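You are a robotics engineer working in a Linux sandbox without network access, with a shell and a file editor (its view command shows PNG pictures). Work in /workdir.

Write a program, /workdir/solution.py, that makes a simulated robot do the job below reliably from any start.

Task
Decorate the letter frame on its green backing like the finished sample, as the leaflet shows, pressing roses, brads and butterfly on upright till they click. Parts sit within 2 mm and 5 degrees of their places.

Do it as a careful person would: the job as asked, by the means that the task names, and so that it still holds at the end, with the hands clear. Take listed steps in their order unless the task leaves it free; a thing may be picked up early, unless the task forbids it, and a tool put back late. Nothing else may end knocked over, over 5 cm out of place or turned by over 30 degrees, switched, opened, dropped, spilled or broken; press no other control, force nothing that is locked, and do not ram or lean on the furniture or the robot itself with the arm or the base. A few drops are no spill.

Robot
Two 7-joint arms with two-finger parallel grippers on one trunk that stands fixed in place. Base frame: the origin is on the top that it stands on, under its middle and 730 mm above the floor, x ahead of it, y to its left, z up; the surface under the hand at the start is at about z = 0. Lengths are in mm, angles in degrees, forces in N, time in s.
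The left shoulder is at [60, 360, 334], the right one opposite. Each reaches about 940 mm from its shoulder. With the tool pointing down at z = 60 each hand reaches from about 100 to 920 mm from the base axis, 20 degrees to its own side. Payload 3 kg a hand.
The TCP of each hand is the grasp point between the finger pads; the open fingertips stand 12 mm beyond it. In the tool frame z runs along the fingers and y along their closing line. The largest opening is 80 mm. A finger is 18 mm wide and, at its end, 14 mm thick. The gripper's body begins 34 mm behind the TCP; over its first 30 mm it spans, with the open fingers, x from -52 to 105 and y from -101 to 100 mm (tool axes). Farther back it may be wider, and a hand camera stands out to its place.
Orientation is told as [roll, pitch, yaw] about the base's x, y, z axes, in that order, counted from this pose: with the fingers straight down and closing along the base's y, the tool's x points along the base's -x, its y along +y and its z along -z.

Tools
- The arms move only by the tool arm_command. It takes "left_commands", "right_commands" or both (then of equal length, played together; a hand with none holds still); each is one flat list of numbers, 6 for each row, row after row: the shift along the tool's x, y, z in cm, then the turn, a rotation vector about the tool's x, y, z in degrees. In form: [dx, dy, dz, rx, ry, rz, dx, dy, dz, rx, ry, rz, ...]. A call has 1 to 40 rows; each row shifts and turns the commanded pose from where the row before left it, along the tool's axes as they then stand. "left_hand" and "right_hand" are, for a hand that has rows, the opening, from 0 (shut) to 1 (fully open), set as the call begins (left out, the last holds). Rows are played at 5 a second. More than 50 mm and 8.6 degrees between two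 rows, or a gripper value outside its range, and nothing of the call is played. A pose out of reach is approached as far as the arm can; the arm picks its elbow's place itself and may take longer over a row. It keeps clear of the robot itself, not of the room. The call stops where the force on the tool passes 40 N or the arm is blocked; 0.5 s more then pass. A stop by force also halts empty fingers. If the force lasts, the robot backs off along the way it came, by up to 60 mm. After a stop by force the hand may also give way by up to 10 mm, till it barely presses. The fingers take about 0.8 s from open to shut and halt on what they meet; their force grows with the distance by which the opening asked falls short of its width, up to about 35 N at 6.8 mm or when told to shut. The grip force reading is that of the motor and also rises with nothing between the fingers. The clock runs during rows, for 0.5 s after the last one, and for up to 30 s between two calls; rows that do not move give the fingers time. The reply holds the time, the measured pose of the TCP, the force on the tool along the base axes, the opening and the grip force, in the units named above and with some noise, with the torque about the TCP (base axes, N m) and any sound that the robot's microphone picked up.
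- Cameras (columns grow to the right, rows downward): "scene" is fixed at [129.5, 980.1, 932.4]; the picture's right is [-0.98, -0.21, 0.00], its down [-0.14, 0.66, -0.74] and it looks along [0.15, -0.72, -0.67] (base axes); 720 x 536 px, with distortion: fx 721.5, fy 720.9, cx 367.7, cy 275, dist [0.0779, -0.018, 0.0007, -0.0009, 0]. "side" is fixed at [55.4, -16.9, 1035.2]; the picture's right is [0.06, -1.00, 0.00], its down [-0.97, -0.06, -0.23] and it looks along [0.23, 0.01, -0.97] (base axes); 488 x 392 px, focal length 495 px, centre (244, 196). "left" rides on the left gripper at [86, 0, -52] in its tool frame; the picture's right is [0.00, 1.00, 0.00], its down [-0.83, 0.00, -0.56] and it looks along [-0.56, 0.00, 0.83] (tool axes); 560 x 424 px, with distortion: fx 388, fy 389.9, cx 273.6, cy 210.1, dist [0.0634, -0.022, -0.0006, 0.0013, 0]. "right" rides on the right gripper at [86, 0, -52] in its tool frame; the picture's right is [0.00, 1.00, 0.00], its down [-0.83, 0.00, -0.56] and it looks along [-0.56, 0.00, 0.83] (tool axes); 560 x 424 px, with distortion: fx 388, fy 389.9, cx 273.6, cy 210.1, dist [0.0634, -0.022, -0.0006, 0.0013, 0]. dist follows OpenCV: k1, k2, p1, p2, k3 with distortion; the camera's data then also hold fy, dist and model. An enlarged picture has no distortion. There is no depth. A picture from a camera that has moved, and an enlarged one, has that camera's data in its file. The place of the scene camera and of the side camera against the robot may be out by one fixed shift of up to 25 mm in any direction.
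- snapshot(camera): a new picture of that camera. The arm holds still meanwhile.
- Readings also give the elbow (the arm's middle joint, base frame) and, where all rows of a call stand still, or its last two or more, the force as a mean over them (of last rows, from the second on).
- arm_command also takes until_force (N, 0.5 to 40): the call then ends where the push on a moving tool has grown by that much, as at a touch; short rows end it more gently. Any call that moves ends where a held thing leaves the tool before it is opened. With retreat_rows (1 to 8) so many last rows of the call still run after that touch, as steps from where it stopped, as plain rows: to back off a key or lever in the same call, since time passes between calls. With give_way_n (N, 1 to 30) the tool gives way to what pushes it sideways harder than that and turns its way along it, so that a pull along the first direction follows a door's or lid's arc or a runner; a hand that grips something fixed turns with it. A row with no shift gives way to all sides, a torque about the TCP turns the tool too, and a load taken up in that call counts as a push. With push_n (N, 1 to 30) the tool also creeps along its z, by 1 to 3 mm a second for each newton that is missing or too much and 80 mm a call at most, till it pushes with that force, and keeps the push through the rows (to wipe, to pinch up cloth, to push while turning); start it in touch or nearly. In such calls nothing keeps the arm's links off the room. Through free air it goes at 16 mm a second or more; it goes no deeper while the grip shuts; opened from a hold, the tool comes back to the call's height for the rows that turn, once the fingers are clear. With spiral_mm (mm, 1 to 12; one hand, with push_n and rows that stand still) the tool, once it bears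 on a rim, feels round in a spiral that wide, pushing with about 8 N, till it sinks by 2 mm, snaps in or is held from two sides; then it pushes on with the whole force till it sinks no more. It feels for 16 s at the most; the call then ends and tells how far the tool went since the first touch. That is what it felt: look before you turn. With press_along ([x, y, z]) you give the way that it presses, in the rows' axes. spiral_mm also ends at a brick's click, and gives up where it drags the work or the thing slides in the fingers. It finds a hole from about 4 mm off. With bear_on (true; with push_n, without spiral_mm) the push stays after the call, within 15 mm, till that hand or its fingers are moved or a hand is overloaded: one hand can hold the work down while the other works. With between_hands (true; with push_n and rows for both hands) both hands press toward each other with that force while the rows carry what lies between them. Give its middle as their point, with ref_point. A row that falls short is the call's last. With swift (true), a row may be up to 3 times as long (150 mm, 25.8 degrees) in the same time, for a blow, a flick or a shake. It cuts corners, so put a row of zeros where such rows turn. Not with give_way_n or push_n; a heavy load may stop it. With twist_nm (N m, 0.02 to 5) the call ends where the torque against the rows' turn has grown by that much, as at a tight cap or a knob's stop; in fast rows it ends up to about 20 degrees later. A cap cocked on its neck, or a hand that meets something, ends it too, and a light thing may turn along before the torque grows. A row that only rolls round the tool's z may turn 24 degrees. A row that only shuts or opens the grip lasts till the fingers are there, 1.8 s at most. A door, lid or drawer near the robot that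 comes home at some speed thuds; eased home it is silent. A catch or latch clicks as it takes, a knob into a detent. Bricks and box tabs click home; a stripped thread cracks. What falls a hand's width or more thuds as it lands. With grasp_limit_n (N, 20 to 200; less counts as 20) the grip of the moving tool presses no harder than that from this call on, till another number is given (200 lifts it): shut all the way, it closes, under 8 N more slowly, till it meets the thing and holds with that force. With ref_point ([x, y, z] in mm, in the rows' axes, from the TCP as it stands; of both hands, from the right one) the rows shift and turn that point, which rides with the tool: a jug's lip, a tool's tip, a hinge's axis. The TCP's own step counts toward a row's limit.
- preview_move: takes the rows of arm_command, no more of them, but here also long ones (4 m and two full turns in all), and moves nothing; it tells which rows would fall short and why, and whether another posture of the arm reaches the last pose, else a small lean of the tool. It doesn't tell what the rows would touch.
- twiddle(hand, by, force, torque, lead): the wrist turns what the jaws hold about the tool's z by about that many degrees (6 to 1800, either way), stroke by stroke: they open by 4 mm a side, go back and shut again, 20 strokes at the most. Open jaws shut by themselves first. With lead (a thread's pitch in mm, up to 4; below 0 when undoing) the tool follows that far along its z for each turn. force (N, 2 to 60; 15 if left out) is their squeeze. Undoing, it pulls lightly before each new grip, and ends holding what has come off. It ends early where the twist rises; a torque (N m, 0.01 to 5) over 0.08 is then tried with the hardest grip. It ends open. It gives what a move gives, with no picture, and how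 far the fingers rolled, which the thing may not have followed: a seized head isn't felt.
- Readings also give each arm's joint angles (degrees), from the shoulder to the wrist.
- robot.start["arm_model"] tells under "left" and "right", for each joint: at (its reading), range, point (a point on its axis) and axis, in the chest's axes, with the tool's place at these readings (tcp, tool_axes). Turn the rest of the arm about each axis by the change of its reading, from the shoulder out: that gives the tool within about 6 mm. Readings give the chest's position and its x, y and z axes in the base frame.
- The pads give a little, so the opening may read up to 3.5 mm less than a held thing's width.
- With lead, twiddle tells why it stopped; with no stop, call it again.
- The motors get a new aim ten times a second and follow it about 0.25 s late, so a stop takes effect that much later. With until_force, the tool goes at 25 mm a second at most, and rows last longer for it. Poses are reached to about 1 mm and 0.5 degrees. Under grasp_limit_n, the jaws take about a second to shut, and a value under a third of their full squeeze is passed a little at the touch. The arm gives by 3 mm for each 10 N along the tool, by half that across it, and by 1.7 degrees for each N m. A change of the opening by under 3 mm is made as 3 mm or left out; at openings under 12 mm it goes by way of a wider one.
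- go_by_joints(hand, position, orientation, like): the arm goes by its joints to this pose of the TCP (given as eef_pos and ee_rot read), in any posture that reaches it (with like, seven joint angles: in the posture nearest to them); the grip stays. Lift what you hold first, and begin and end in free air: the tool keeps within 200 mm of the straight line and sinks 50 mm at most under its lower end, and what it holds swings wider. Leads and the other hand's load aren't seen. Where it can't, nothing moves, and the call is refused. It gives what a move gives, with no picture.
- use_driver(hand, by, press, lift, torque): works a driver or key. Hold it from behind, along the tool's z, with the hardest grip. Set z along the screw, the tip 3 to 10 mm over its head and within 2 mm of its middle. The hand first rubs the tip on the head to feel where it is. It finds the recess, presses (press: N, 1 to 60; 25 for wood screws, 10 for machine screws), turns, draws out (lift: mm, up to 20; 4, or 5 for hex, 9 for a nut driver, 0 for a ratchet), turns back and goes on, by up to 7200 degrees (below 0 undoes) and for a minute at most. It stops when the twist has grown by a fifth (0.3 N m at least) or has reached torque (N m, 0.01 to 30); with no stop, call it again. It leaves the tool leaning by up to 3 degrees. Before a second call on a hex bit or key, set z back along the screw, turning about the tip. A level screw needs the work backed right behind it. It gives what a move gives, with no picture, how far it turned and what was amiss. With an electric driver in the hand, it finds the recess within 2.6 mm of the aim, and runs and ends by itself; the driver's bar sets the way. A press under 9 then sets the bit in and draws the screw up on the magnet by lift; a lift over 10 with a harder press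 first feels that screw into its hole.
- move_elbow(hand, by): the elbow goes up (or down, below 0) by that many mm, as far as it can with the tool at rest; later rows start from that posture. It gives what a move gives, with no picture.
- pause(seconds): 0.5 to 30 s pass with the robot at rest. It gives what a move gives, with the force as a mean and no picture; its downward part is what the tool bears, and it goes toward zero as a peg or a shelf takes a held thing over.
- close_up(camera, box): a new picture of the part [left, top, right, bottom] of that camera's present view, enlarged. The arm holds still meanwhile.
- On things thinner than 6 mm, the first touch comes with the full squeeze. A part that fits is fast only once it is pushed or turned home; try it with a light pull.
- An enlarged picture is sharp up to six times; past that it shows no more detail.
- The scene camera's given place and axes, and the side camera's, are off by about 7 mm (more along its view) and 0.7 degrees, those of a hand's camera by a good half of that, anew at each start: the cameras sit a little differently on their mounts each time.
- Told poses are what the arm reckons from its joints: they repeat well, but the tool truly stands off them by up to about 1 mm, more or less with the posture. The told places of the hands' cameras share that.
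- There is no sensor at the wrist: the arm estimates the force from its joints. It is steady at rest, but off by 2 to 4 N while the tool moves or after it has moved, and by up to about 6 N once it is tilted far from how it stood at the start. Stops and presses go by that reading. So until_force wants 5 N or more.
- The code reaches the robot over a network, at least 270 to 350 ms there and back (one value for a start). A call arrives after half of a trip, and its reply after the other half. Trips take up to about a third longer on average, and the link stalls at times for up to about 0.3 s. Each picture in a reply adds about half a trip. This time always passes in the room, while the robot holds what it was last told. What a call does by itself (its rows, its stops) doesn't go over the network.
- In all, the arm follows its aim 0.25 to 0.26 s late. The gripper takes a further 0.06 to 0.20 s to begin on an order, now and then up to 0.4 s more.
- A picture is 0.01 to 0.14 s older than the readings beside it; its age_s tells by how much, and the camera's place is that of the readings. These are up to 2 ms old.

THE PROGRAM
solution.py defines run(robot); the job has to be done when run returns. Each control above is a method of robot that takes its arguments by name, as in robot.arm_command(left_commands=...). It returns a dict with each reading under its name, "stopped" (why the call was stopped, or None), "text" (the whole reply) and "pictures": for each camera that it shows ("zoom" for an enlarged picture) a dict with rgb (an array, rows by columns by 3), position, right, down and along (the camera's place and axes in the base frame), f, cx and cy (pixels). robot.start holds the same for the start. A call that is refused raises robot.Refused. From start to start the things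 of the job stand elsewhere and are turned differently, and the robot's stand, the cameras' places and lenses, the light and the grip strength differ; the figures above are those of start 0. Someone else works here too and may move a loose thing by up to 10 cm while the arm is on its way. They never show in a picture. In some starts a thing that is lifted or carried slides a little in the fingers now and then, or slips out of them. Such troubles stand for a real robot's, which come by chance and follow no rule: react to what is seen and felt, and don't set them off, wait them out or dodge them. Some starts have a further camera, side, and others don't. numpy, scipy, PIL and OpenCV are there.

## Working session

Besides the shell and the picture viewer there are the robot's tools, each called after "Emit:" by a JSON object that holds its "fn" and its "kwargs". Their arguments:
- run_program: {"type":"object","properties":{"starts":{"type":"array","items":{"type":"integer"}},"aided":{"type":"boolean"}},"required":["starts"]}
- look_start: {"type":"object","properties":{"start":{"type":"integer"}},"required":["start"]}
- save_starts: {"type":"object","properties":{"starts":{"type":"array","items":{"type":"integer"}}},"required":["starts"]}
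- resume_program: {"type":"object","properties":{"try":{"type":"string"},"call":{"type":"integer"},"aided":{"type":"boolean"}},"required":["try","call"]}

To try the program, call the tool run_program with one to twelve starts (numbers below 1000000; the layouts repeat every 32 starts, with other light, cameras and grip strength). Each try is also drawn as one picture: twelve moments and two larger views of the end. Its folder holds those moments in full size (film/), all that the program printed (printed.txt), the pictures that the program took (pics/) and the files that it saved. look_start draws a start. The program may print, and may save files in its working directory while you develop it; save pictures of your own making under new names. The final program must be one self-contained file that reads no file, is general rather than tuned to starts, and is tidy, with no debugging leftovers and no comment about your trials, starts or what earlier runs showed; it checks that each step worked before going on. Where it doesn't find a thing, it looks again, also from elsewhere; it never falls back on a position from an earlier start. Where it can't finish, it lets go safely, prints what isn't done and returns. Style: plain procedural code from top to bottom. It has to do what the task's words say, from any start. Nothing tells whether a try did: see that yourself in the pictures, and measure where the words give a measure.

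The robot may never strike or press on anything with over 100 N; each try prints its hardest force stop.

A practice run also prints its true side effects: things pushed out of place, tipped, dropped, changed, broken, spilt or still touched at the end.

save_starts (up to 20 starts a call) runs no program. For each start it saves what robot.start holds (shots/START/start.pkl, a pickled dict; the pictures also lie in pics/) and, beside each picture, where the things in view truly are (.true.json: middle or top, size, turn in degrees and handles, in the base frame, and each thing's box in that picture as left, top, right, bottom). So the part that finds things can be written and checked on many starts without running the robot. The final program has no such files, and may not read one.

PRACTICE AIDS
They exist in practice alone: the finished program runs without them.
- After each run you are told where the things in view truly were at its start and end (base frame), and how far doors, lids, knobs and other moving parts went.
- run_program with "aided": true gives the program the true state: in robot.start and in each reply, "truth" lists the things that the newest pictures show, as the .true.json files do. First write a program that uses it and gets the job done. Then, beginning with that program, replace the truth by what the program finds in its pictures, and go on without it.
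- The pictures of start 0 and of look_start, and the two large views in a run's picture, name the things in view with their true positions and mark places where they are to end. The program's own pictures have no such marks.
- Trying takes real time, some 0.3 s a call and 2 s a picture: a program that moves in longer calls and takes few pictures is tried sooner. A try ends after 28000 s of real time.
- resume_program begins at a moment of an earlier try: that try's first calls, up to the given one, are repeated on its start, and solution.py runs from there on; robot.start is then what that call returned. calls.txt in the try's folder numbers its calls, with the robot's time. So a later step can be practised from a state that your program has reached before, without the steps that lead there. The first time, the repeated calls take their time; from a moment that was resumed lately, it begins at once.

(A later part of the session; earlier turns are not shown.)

```bash
cd /workdir && cat src/00_head.py src/10_arm.py src/20_motion.py
```

```text
"""Decorates the letter frame: finds the parts with the hand cameras and sets them on their pegs in the leaflet's order."""
import re
from itertools import product
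from types import SimpleNamespace

import cv2
import numpy as np
from numpy.linalg import norm
from scipy.interpolate import CubicSpline
from scipy.optimize import least_squares
from scipy.spatial.transform import Rotation


# ---------------------------------------------------------------- geometry

UP = np.array([0.0, 0.0, 1.0])
DOWN = np.diag([-1.0, 1.0, -1.0])


def turn(axis, degrees):
    """Rotation matrices about x, y or z (axis 0, 1, 2) for one angle or many."""
    a = np.radians(degrees)
    i, j = (axis + 1) % 3, (axis + 2) % 3
    R = np.zeros(np.shape(a) + (3, 3))
    R[..., axis, axis] = 1
    R[..., i, i] = R[..., j, j] = np.cos(a)
    R[..., j, i] = np.sin(a)
    R[..., i, j] = -np.sin(a)
    return R


def twist(vector):
    """Rotation matrix of a rotation vector in degrees."""
    return Rotation.from_rotvec(vector, degrees=True).as_matrix()


def twist_of(R):
    return Rotation.from_matrix(R).as_rotvec(degrees=True)


def tool_axes(yaw, lean=0.0, roll=0.0):
    """Tool pointing down; a positive lean tips it about its closing line, raising the camera."""
    return turn(2, yaw) @ turn(1, lean) @ turn(0, roll) @ DOWN


def wrap(degrees, period=360.0):
    return (degrees + period / 2) % period - period / 2


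def unit(v):
    return v / np.maximum(norm(v, axis=-1, keepdims=True), 1e-9)


def heading(v):
    return np.degrees(np.arctan2(v[1], v[0]))


def within(points, width, height, u=0.0, v=0.0):
    return (abs(points[..., 0] - u) < width / 2) & (abs(points[..., 1] - v) < height / 2)


def tilt_of(R):
    return np.degrees(np.arctan2(norm(R[:2, 2]), R[2, 2]))


# ---------------------------------------------------------------- the arms' model

HANDS = ("left", "right")
OTHER = {"left": "right", "right": "left"}
MIRROR = {"left": -1.0, "right": 1.0}
SHOULDER = {"left": np.array([60.0, 360.0, 334.0]), "right": np.array([60.0, -360.0, 334.0])}
LINKS = [(0, 0, 0), (0, 0, -90), (0, 316, 90), (82.5, 0, 90), (-82.5, 384, -90), (0, 0, 90), (88, 0, 90)]
JOINT_LOW = np.array([-164.0, -99, -164, 6, -125, -12, -209])
JOINT_HIGH = np.array([164.0, 99, 164, 169, 125, 179, 119])
REST = np.array([0.0, -42, 0, 115, 0, 107, 0])
LEVERS = np.array([300.0, 300, 300, 1, 1, 1])

# Balls that cover an arm: link, centre in that link's axes, radius. Link 7 is the tool.
ARM_BALLS = np.array(
    [(1, 0, 0, z, 62) for z in (-65, 0, 65)]
    + [(2, 0, 0, z, 60) for z in (-230, -170, -110)] + [(2, 35, 35, -55, 58)]
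    + [(3, 0, 0, z, 60) for z in (-52, 0, 52)] + [(3, -45, 45, 30, 58)]
    + [(4, 0, 0, -285, 60), (4, 0, 15, -225, 58), (4, 0, 60, -165, 40), (4, 0, 80, -115, 32),
       (4, 0, 80, -65, 38), (4, 0, 65, 0, 54), (4, 0, 0, 0, 54)]
    + [(6, 0, 0, z, 47) for z in (-35, 5, 45, 70)] + [(6, 38, 38, 80, 26), (6, 50, 50, 80, 22)], float)
TOOL_BALLS = np.array(
    [(7, 0, y, z, 25) for y in (-80, -48, -16, 16, 48, 80) for z in (-58, -98)]
    + [(7, -36, 0, -58, 21), (7, 55, 0, -74, 12), (7, 87, 0, -54, 20)], float)
NO_LOAD = np.zeros((0, 5))
FINGERTIP = 12.0
SAMPLE_AXES = turn(2, -102) @ turn(0, 64)


def link_frames(hand, joints):
    """Origins and axes of the seven links and the tool for each row of joint readings."""
    s = MIRROR[hand]
    q = np.atleast_2d(joints) * [s, 1, s, -1, s, -1, s] + [0, 0, 0, 0, 0, 180, 45 * s]
    p, R = np.tile(SHOULDER[hand], (len(q), 1)), np.tile(np.eye(3), (len(q), 1, 1))
    origins, axes = [], []
    for i, (a, d, alpha) in enumerate(LINKS):
        p = p + R[:, :, 0] * a
        R = R @ turn(0, alpha) @ turn(2, q[:, i])
        p = p + R[:, :, 2] * d
        origins.append(p)
        axes.append(R)
    origins.append(p + R[:, :, 2] * 207)
    axes.append(R @ turn(2, 180 - 45 * s))
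    return np.stack(origins, 1), np.stack(axes, 1)


def postures(hand, p, R, step=6.0):
    """All joint readings that put the tool at this pose, the last joint taken in steps."""
    s = MIRROR[hand]
    q7 = np.arange(-162, 163, step)
    R6 = R @ turn(2, 45 * s - 180 - q7) @ turn(0, -90)
    v = SHOULDER[hand] - (p - 207 * R[:, 2] - 88 * R6[:, :, 0])
    upper, fore = np.hypot(316, 82.5), np.hypot(384, 82.5)
    bend = (upper ** 2 + fore ** 2 - (v * v).sum(1)) / (2 * upper * fore)
    q4 = np.arccos(np.clip(bend, -1, 1)) - np.arctan(82.5 / 316) - np.arctan(82.5 / 384) - np.pi
    across = np.sign(82.5 - 82.5 * np.cos(q4) - 316 * np.sin(q4))
    v6 = np.einsum("nij,ni->nj", R6, v)
    along = (82.5 * np.sin(q4) - 316 * np.cos(q4) - 384) / np.hypot(v6[:, 0], v6[:, 1])
    ok = (abs(bend) < 1) & (abs(along) < 1)
    q4, q7, R6, v, v6, across, along = (a[ok] for a in (np.degrees(q4), q7, R6, v, v6, across, along))
    found = []
    for wrist in (1, -1):
        q6 = np.degrees(np.arctan2(v6[:, 0], v6[:, 1]) + wrist * np.arccos(along))
        R5 = R6 @ turn(2, -q6) @ turn(0, -90)
        v5 = np.einsum("nij,ni->jn", R5, v)
        q5 = -np.degrees(np.arctan2(v5[1] * across, v5[0] * across))
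        R3 = R5 @ turn(2, -q5) @ turn(0, 90) @ turn(2, -q4) @ turn(0, -90)
        for e in (1, -1):
            q1 = np.degrees(np.arctan2(e * R3[:, 1, 2], e * R3[:, 0, 2]))
            q2 = e * np.degrees(np.arccos(np.clip(R3[:, 2, 2], -1, 1)))
            q3 = np.degrees(np.arctan2(e * R3[:, 2, 1], -e * R3[:, 2, 0]))
            found.append(np.c_[s * q1, q2, s * q3, -q4, s * q5, wrap(180 - q6), s * q7 - 45])
    J = np.concatenate(found)
    return J[((J > JOINT_LOW + 1) & (J < JOINT_HIGH - 1)).all(1)]


def ball_centres(hand, joints, balls):
    origins, axes = link_frames(hand, joints)
    link = balls[:, 0].astype(int)
    return origins[:, link] + np.einsum("nkij,kj->nki", axes[:, link], balls[:, 1:4])


def box_distance(c, low, high):
    return norm(np.maximum(np.maximum(np.subtract(low, c), c - high), 0), axis=-1)


def room_distance(job, c):
    """Distance of points from the walls, the cupboard, the leaflet and sample, the pole and the fixed cameras."""
    x, y, z = c[..., 0], c[..., 1], c[..., 2]
    middle = job.backing.p[1]
    display = np.maximum.reduce([(520 + 0.5 * z - x) / 1.118, z - 272, y - middle - 370])
    finished = box_distance((c - [602, middle - 369, 138]) @ SAMPLE_AXES, (-92, -112, -60), (92, 112, 32))
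    rise = np.maximum(z - 120, 0)
    pole = np.hypot(x + 0.09 * rise, y) - 22 - 0.2 * rise
    foot = np.minimum(box_distance(c, (-125, -30, 85), (72, 30, 122)), np.maximum(np.hypot(x, y) - 47, z - 90))
    chair = np.maximum(x + 170, z - 260)
    cameras = [norm(c - place, axis=-1) - 60 for place in job.fixed_cameras]
    cupboard = np.hypot(np.maximum(495 - x, 0), np.maximum(825 - z, 0))
    bracket = np.maximum(0.63 * (750 - x) + 0.776 * (715 - z), 560 - x)
    return np.minimum.reduce([745 - x, y - middle + 625, display, finished, pole, foot, chair, cupboard, bracket] + cameras)


def column_distance(hand, c):
    """Distance of points from the space round an arm's foot and column that the controller keeps free."""
    x, y = c[..., 0] - 60, c[..., 1] - 0.99 * SHOULDER[hand][1]
    drums = [np.stack([np.hypot(np.maximum(x, rear), y) - radius, c[..., 2] - top])
             for radius, top, rear in ((102, 95, 0), (91, 146, -np.inf), (70, 300, -np.inf))]
    return np.min([np.minimum(d.max(0), 0) + norm(np.maximum(d, 0), axis=0) for d in drums], 0)


def foot_distance(c):
    return np.minimum(*[column_distance(hand, c) for hand in HANDS])


def ball_gaps(a, a_radius, b, b_radius):
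    """The least gap between two sets of balls, in each posture."""
    squared = (a * a).sum(2)[:, :, None] + (b * b).sum(2)[:, None] - 2 * a @ b.transpose(0, 2, 1)
    return (np.sqrt(np.maximum(squared, 0)) - a_radius[:, None] - b_radius).min((1, 2))


def other_arm_gaps(hand, centres, radius, other):
    """The gap from an arm's balls to the berth that is kept round the other arm; it is widest at the shoulder."""
    balls = np.r_[ARM_BALLS, TOOL_BALLS]
    return ball_gaps(centres, radius, ball_centres(OTHER[hand], other, balls), balls[:, 4] + np.where(balls[:, 0] <= 2, 62, 30))


def clearance(job, hand, joints, floor=0.0, other=REST, opening=80.0):
    """Free space round an arm and its load in each posture: to the room, the other arm, itself and a level floor."""
    balls = np.r_[ARM_BALLS, TOOL_BALLS, [(7, 0, side * (opening / 2 + 6), 0, 10) for side in (-1, 0, 1)], job.load[hand]]
    link, radius = balls[:, 0], balls[:, 4]
    c = ball_centres(hand, joints, balls)
    fixed = np.minimum.reduce([room_distance(job, c), column_distance(OTHER[hand], c), c[..., 2] - floor])
    fixed[:, link >= 4] = np.minimum(fixed[:, link >= 4], column_distance(hand, c[:, link >= 4]))
    wrist, inner = (link >= 6) | (link == 4) & (balls[:, 3] > -100), link <= 2
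    return np.minimum.reduce([(fixed - radius).min(1), other_arm_gaps(hand, c, radius, other),
                              ball_gaps(c[:, wrist], radius[wrist], c[:, inner], radius[inner])])


def jacobians(hand, joints):
    """How the tool shifts and turns for each radian of each joint's reading."""
    s = MIRROR[hand]
    origins, axes = link_frames(hand, joints)
    spins = axes[:, :7, :, 2] * np.array([s, 1, s, -1, s, -1, s])[:, None]
    return np.concatenate([np.cross(spins, origins[:, 7:] - origins[:, :7]), spins], 2).transpose(0, 2, 1)


def strain(hand, joints):
    """How awkward each posture is: near a joint's end, near a singularity, or with the elbow swung out."""
    weakest = np.linalg.svd(jacobians(hand, joints) / LEVERS[:, None], compute_uv=False)[:, -1]
    room = np.minimum(joints - JOINT_LOW, JOINT_HIGH - joints) / [15, 12, 15, 18, 15, 12, 20]
    return (np.maximum(1 - room, 0) ** 2 @ [10, 10, 10, 5, 10, 10, 10] + 6 * np.maximum(1 - weakest / 0.2, 0) ** 2
            + (joints[:, 2] / 110) ** 2 + (joints[:, 4] / 160) ** 2 + (joints[:, 0] / 130) ** 2)
# ---------------------------------------------------------------- moving

CRUISE_FLOOR = 44.0
TOUCH = 8.0
STILL = [0.0] * 6
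MOST_ROWS = 40


class Setback(Exception):
    """A step did not come off; the caller looks again and tries anew."""


def pose(job, hand):
    """The tool's measured place and axes."""
    turned = Rotation.from_euler("xyz", job.now[hand + "_ee_rot"], degrees=True).as_matrix()
    return job.now[hand + "_eef_pos"] + job.bias[hand], turned @ DOWN


def joints_now(job, hand):
    return np.array(job.now[hand + "_joint angles"], float)


def opening_now(job, hand):
    return job.now[hand + "_opening"]


def forget(job, part):
    job.loose = [other for other in job.loose if other is not part]


def lose(job, part, where):
    """Notes that a part is no longer where it was, and where to look for it first."""
    forget(job, part)
    job.lost_at = np.r_[where[:2], 0]


def give_up_load(job):
    """Notes that the held part has left the fingers."""
    part, job.held, job.load[job.hand] = job.held, None, NO_LOAD
    lose(job, part, pose(job, job.hand)[0])
    raise Setback(f"the {part.kind} has slipped out of the fingers")


def loss_reported(job):
    return "left the tool" in str(job.now["stopped"])


def load_is_gone(job):
    """Whether the held part has left the fingers. A soft one is held too lightly to feel, so the camera decides."""
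    part, opening = job.held, opening_now(job, job.hand)
    if KINDS[part.kind].soft:
        if loss_reported(job):
            sense_hold(job, firm_hold(part), part.share)
        return loss_reported(job) and part.share < 0.3
    return loss_reported(job) or opening < 4 or opening < part.grip - 0.5 and job.now[job.hand + "_finger_force"] < 1


def command(job, hand, control, arguments):
    """Runs a control of the robot, listens for a part clicking on or popping off, and notices if the held part has gone."""
    try:
        job.now = control(**arguments)
    except job.robot.Refused as refusal:
        raise Setback(f"the arm refused a move: {refusal}") from None
    stopped = job.now["stopped"]
    for sound in re.findall("snap|click|pop", " ".join(re.findall("heard.*", job.now["text"]))):
        job.clicked = sound != "pop"
    if stopped or "out of reach" in job.now["text"] or norm(pose(job, hand)[0] - job.aim[hand][0]) > 20:
        job.aim[hand] = pose(job, hand)
    if job.held and hand == job.hand and load_is_gone(job):
        give_up_load(job)
    return stopped


def play(job, hand, rows, opening=None, **options):
    """One arm_command for one hand; gives the reason if it was stopped."""
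    options[hand + "_commands"] = [float(v) for row in rows for v in row]
    if opening is not None:
        options[hand + "_hand"] = float(np.clip(opening / 80, 0, 1))
    return command(job, hand, job.robot.arm_command, options)


def postures_along(job, hand, legs):
    """The postures in which the controller will follow straight legs; it turns the joints as little as it can."""
    way, (p0, R0) = [joints_now(job, hand)], pose(job, hand)
    for p, R, _ in legs:
        change = np.r_[p - p0, np.radians(twist_of(R @ R0.T))] / LEVERS
        count = int(norm(change) / 0.03) + 1
        for _ in range(count):
            step = np.linalg.lstsq(jacobians(hand, way[-1])[0] / LEVERS[:, None], change / count, rcond=0.005)[0]
            way.append(way[-1] + np.degrees(step))
        p0, R0 = p, R
    return np.array(way)


def arm_stays_clear(job, hand, legs):
    """Whether the arm's links keep off the room, the table and the other arm while the tool follows straight legs."""
    c, radius = ball_centres(hand, postures_along(job, hand, legs), ARM_BALLS), ARM_BALLS[:, 4]
    gaps = np.minimum((np.minimum(room_distance(job, c), c[..., 2] + 10) - radius).min(1),
                      other_arm_gaps(hand, c, radius, joints_now(job, OTHER[hand])) + 20)
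    return gaps.min() > min(5, gaps[0] - 2)


def slide(job, hand, legs, rest=0, **options):
    """Moves the tool along straight legs, each given by the place and axes at its end and a speed."""
    if not arm_stays_clear(job, hand, legs):
        raise Setback("the arm would brush against the room")
    rows = []
    for p, R, speed in legs:
        p0, R0 = job.aim[hand]
        spin = twist_of(R0.T @ R)
        count = int(np.ceil(max(norm(p - p0) / (0.2 * speed), norm(spin) / 8, 1)))
        rows += [np.r_[(R0 @ twist(spin * i / count)).T @ (p - p0) / count / 10, spin / count] for i in range(count)]
        job.aim[hand] = (p, R)
    rows += [STILL] * rest
    while len(rows) > MOST_ROWS:
        aim, first, rows = job.aim[hand], rows[:MOST_ROWS], rows[MOST_ROWS:]
        if play(job, hand, first, **options):
            return job.now["stopped"]
        job.aim[hand] = aim
    return play(job, hand, rows, **options)


def move(job, hand, p, R, **options):
    """A straight move through free air that has to arrive."""
    if slide(job, hand, [(p, R, 150)], 1, **options) and loss_reported(job):
        slide(job, hand, [(p, R, 150)], 1, **options)
    if job.now["stopped"] or norm(pose(job, hand)[0] - p) > 4:
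        raise Setback("the arm did not get to its place")


def descend(job, hand, legs, near, **options):
    """Goes down along legs till the tool touches something; tells whether it did.

    The force reading jumps at times, so a stop that is not near the end counts only if it comes twice at one place.
    """
    last = np.inf
    for _ in range(5):
        if not slide(job, hand, legs, until_force=TOUCH, **options):
            return False
        z = pose(job, hand)[0][2]
        if last - z < 1 or z - legs[-1][0][2] < near:
            break
        last, legs = z, [leg for leg in legs if leg[0][2] < z]
    return True


def between(a, b, step=4.0):
    return np.linspace(a, b, int(abs(b - a).max() / step) + 2)


def way_is_free(job, hand, a, b, needed):
    return clearance(job, hand, between(a, b), CRUISE_FLOOR - needed, joints_now(job, OTHER[hand])).min() >= needed


def find_way(job, hand, start, goal):
    """Postures to pass through from start to goal, all clear of the room and the robot."""
    other = joints_now(job, OTHER[hand])
    most = clearance(job, hand, np.array([start, goal]), 0, other).min()
    for needed, every in product((min(20, most - 2), min(8, most - 5)), (1, 4)):
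        if way_is_free(job, hand, start, goal, needed):
            return [goal]
        share = job.random.uniform(0, 1, (600, 1))
        vias = start + share * (goal - start) + job.random.normal(0, 1, (600, 7)) * job.random.uniform(3, 35, (600, 1))
        vias += job.random.uniform(0, 1, (600, 1)) ** 2 * (REST - vias) * [1, 1, 1, 1, 1, 1, 0]
        vias = np.clip(vias, JOINT_LOW + 8, JOINT_HIGH - 8)
        vias = vias[clearance(job, hand, vias, CRUISE_FLOOR, other) > 25]
        vias = vias[np.argsort(norm(vias - start, axis=1) + norm(vias - goal, axis=1))][::every][:100]
        outward, inward = [], []
        for via in vias:
            leaves, arrives = way_is_free(job, hand, start, via, needed), way_is_free(job, hand, via, goal, needed)
            if leaves and arrives:
                return [via, goal]
            if leaves or arrives:
                (outward if leaves else inward).append(via)
        for a in outward[:6]:
            for b in inward[:6]:
                if way_is_free(job, hand, a, b, needed):
                    return [a, b, goal]
    raise Setback("there is no free way for the arm")


def reach_by_joints(job, hand, p, R, posture):
    """Sends the arm by its joints to a pose; tells whether the controller took the order."""
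    angles, before = Rotation.from_matrix(R @ DOWN).as_euler("xyz", degrees=True), job.now
    try:
        command(job, hand, job.robot.go_by_joints, {
            "hand": hand, "position": (p - job.bias[hand]).tolist(), "orientation": angles.tolist(), "like": posture.tolist()})
    except Setback:
        if job.now is not before:
            raise
        return False
    job.aim[hand] = pose(job, hand) if job.now["stopped"] else (p, R)
    return True


def swing(job, hand, goal, target=None):
    """Takes the arm to a posture, in legs short enough to keep to the checked way.

    Where the controller will not go by the joints, the tool follows the same way by rows.
    """
    stops = [joints_now(job, hand)]
    for corner in find_way(job, hand, stops[0], goal):
        stops += list(between(stops[-1], corner, 75.0)[1:])
    for before, stop in zip(stops, stops[1:]):
        origins, axes = link_frames(hand, between(before, stop, 10.0)[1:])
        legs = [(p, R, 180) for p, R in zip(origins[:, 7], axes[:, 7])]
        if target and stop is stops[-1]:
            legs[-1] = (*target, 180)
        p, R, _ = legs[-1]
        if not reach_by_joints(job, hand, p, R, stop):
            slide(job, hand, legs, 1)
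        elif loss_reported(job):
            reach_by_joints(job, hand, p, R, stop)
        if job.now["stopped"] or norm(pose(job, hand)[0] - p) > 8:
            raise Setback("the arm was stopped on its way")


def park(job, hand):
    if abs(joints_now(job, hand) - REST).max() > 5:
        swing(job, hand, REST)


def best_posture(job, hand, p, R, near, floor=0.0, pull=1.0, opening=80.0):
    """The easiest posture for a tool pose, with a liking for those near a given one; and its cost."""
    J = postures(hand, p, R)
    if not len(J):
        return None, np.inf
    free = clearance(job, hand, J, floor, opening=opening)
    cost = strain(hand, J) + 6 * np.maximum(1 - free / 25, 0) ** 2 + 8 * np.maximum(3 - free, 0)
    elbow_room = room_distance(job, link_frames(hand, J)[0][:, 3]) - 60
    cost += pull * (norm(J - near, axis=1) / 150) ** 2 + 20 * np.maximum(1 - elbow_room / 90, 0) ** 2
    return J[np.argmin(cost)], cost.min()


def go_to(job, hand, p, R, posture):
    """Takes the tool through free air to a pose, after getting the other arm out of the way."""
    park(job, OTHER[hand])
    job.hand = hand
    swing(job, hand, posture, (p, R))
    play(job, hand, [STILL])
```

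```bash
cd /workdir && cat dev_head.py build.py chk.sh ctx.sh
```

```text
import pickle,time,os,builtins,traceback
LOG=open('log.txt','a'); VF=open('views.pkl','ab'); TILES=[]; DEV=SimpleNamespace(n=0,job=None,t0=time.time())
np.set_printoptions(suppress=True,linewidth=200,precision=2)
def print(*a,**k): builtins.print(*a,**k,file=LOG,flush=True)
def r1(a,n=1): return str(np.round(np.asarray(a,float),n).tolist()).replace(' ','')
class Spy:
    def __init__(s,r): s.r=r; s.start=r.start; s.n=0; s.Refused=r.Refused
    def __getattr__(s,k):
        def f(**a):
            s.n+=1
            try: r=getattr(s.r,k)(**a)
            except s.Refused as e: print('REFUSED',k,e,{q:v for q,v in a.items() if 'commands' not in q}); raise
            if k in('snapshot','close_up','preview_move'): return r
            h=a.get('hand') or ('left' if 'left_commands' in a else 'right')
            extra=[l for l in r['text'].split('\n') if not l.startswith(('t:','left_','right_','chest','left joints allow','right joints allow'))]
            opts={k:round(v,2) if isinstance(v,float) else v for k,v in a.items() if k not in('hand','position','orientation','like') and 'commands' not in k}
            print(f"  [{s.n}] t{r.get('t')} {k[:3]} {h[0]} {r.get(h+'_eef_pos')} {r.get(h+'_ee_rot')} F{r.get(h+'_wrist_force')} o{r.get(h+'_opening')}/{r.get(h+'_finger_force')}".replace(', ',','),r1(r.get(h+'_joint angles'),0).replace('.0','') if k[0]=='g' else '',opts or '',*extra,'STOP' if r['stopped'] else '')
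            return r
        return f
def hook(name,after=None,before=None):
    f=globals()[name]
    def g(*a,**k):
        b=before(*a,**k) if before else None
        r=f(*a,**k)
        if after: after(r,b,*a,**k)
        return r
    globals()[name]=g
def tile(v,kind,p,R,text,size=200):
    px,n,d=expected_edges(v,SHAPES[kind],p,R); c=(px.min(0)+px.max(0))/2; k=size/(np.ptp(px,axis=0).max()*1.3+6)
    if kind in('frame','backing'): c,k=np.array([280,210]),size/560
    im=cv2.warpAffine(np.ascontiguousarray(v.rgb[...,::-1]),np.array([[k,0,size/2-c[0]*k],[0,k,size/2-c[1]*k]]),(size,size),flags=cv2.INTER_CUBIC)
    im=np.uint8(np.clip(255*(im/max(np.percentile(im,98),1))**.85,0,255))
    for q,r in zip((px-c)*k+size/2,d): cv2.circle(im,tuple(np.round(np.clip(q,-999,999)*8).astype(int).tolist()),4,(255,255,0) if r else (255,0,0),-1,cv2.LINE_AA,3)
    cv2.putText(im,f'{v.n} {text}',(2,12),0,.42,(0,0,0),3); cv2.putText(im,f'{v.n} {text}',(2,12),0,.42,(255,255,255))
    os.makedirs('tiles',exist_ok=True); cv2.imwrite(f'tiles/{v.n:03d}_{text.split()[0]}.png',im)
def desc(p): return f'{p.kind} {r1(p.p)} yaw {heading(p.R[:,0]):.1f} tilt {tilt_of(p.R):.1f}'
def a_job(job,b,robot): job.robot=Spy(robot); DEV.job=job
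def a_photo(v,b,job,hand,*a):
    DEV.n+=1; v.n=DEV.n; DEV.view=v
    pickle.dump(dict({k:x for k,x in vars(v).items() if k not in('tones','slopes','hidden','directions','rgb')},png=cv2.imencode('.png',v.rgb)[1],hand=hand,fix=job.fix[hand],call=job.robot.n,
        parts=[(q.kind,q.p,q.R) for q in job.loose],seated=[(q.kind,q.p,q.R) for q in seated_parts(job)],backing=(job.backing.p,job.backing.R)),VF); VF.flush()
def a_ident(r,b,v,kinds,point,reach):
    print('ident',v.n,len(kinds),r1(point,0),r and f'{desc(r)} m{r.merit:.0f} s{r.share:.2f} o{r.off:.2f}')
    if r: tile(v,r.kind,r.p,r.R,'id '+r.kind)
def a_measure(r,b,views,part):
    print('measure',[v.n for v in views],desc(part),f's{r:.2f} moved',r1(part.p-b[0],2),r1(twist_of(part.R@b[1].T)))
    for v in views: tile(v,part.kind,part.p,part.R,'ms '+part.kind)
def a_settle(r,b,job,views,part):
    if part.p is not b[0]: print('settle',desc(part))
def a_hold(r,b,job,*a):
    h=job.held.hold; m=SHAPES[job.held.kind].middle
    print('hold',DEV.view.n,job.held.kind,'shift',r1(h[0]+h[1]@m-b[0]-b[1]@m,2),'turn',r1(twist_of(h[1]@b[1].T)),f's{job.held.share:.2f}','at',r1(h[0]),'axis',r1(h[1][:,2],3)); tile(DEV.view,job.held.kind,job.held.p,job.held.R,'hold')
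def a_board(r,b,job,q,views,*a):
    print('base',[v.n for v in views],q.kind,r1(r[0],2),round(heading(r[1][:,0]),2),'moved',r1(r[0]-q.p,2),f's{r[2]:.2f}'); tile(views[-1],q.kind,r[0],r[1],'base')
def a_plan(p,b,job,part,seat,*a): print('plan',part.kind,p.hand,r1(p.p),'yaw',round(heading(-p.R[:,0])),'lean',round(np.degrees(np.arctan2(p.R[2,0],-p.R[2,2]))),'w',round(p.width,1),'cost',round(p.cost,1),'direct' if p.turns is not None else 'STAGE')
def a_fill(r,b,job,seat):
    e=''
    if seat.part:
        p,R=seat_pose(job,seat); q=seat.part; e=f"{r1((q.p-p)@R,2)} yaw {wrap(heading(R.T@q.R[:,0]),KINDS[q.kind].period):.1f} tilt {tilt_of(q.R):.1f} {r1(misplacement(job,seat,q))} s{q.share:.2f} {seat.flaw or ''}"
    print('SEAT',seat.kind,r1(seat.place,0),'t',job.now['t'],'real',round(time.time()-DEV.t0),'cpu',round(time.process_time()),'call',job.robot.n,'OK' if seat.part else 'MISSING',e)
hook('new_job',a_job); hook('photograph',a_photo); hook('identify',a_ident)
hook('measure',a_measure,lambda v,p:(p.p,p.R)); hook('settle',a_settle,lambda j,v,p:(p.p,p.R)); hook('sense_hold',a_hold,lambda job,*a:job.held.hold)
hook('fit_board',a_board); hook('best_plan',a_plan); hook('fill',a_fill)
for f in('lower_onto_pegs','thread_onto_peg'): hook(f,None,lambda job,seat,p,R:print('goal',r1(p-job.bias[job.hand])))
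hook('inspect',lambda r,b,job,seat,part:print('inspect',desc(part),f's{part.share:.2f}',r1(misplacement(job,seat,part)),'clicked' if job.clicked else ''))
hook('calibrate_hand',lambda r,b,job,h:print('CAL',h,job.fix[h],job.bias[h],job.cast[h],job.backing.p))
hook('sweep',lambda r,b,job,h:print('LOOSE',len(job.loose),[(p.kind,r1(p.p,0),round(tilt_of(p.R)),round(p.merit)) for p in job.loose]))
_run=run
def run(robot):
    try: _run(robot)
    except BaseException: print(traceback.format_exc()); builtins.print(traceback.format_exc()[-600:])
def a_recover(job):
    DEV.setbacks=getattr(DEV,'setbacks',0)+1
    if DEV.setbacks>DEV.most or job.now['t']>DEV.longest: raise KeyboardInterrupt('too many setbacks')
DEV.most=14; DEV.longest=2600
hook('recover',None,a_recover)
def b_fill(job,seat):
    pickle.dump((job.robot.n,[s is seat for s in job.seats].index(True),pickle.dumps({k:v for k,v in vars(job).items() if k not in('robot','now')})),SF); SF.flush()
SF=open('states.pkl','ab')
hook('fill',None,b_fill)

def b_slide(job,hand,legs,*a,**k): return postures_along(job,hand,legs)
def a_slide(r,way,job,hand,legs,*a,**k):
    J=joints_now(job,hand); c=ball_centres(hand,np.array([way[-1],J]),ARM_BALLS); gaps=(np.minimum(room_distance(job,c),c[...,2]+10)-ARM_BALLS[:,4]).min(1)
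    if not r and (abs(J-way[-1]).max()>4 or gaps.min()<15): print('DRIFT',hand,r1(way[0],0),r1(way[-1],0),r1(J,0),'gaps',r1(gaps,0))
hook('slide',a_slide,b_slide)
hook('way_to_lay_down',lambda r,b,job,hand,part:print('lay',r1(r[0]),'yaw',round(heading(-r[1][:,0])),'lean',round(np.degrees(np.arctan2(r[1][2,0],-r[1][2,2]))),'tilt',round(tilt_of(r[1]@part.hold[1]))))
hook('best_nudge',lambda r,b,job,part:print('nudge',desc(part),r.hand,r1(r.p),r1(r.end),'o',r.opening,'yaw',round(heading(-r.R[:,0])),'lean',round(np.degrees(np.arctan2(r.R[2,0],-r.R[2,2]))),'cost',round(r.cost,1)))
import glob,sys
def source(skip=()):
    return '\n\n'.join(open(f).read().rstrip()+'\n' for f in sorted(glob.glob('/workdir/src/*.py')) if not any(k in f for k in skip))
def load():
    import types; m=types.ModuleType('sol'); exec(compile(source(),'sol','exec'),m.__dict__); return m
if __name__=='__main__':
    s=source()
    for f in sys.argv[1:]: s+='\n\n'+open(f).read()
    open('/workdir/solution.py','w').write(s)
#!/bin/bash
for d in runs/$1_start*; do echo "== $d $(tail -1 $d/log.txt | cut -c1-150)"; grep -h "Setback\|leant\|MISSING\|no click\|Traceback\|^nudge" $d/log.txt | cut -c1-140 | head -${2:-12}; grep "^SEAT" $d/log.txt | tail -1 | grep -o " t [0-9.]*"; done
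#!/bin/bash
# ctx.sh run line before after
sed -n "$(($2-$3)),$(($2+${4:-0}))p" /workdir/runs/*$1/log.txt | grep -v '^ident.*None' | sed 's/hardest press[^:]*: [0-9]* N//;s/stops so far: [0-9]*\(, the hardest at [0-9]* N\)\?//;s/; the commanded pose is now the measured one//;s/\.0\([],]\)/\1/g;s/(the readings are from after the stop)//;s/head pan, tilt: \[[^]]*\]//;s/{.*}//;s/stopped in row [0-9]* ([a-z ]*): the force on the tool changed.*/TOUCH/;s/  */ /g' | cut -c1-${W:-170}; echo --
```

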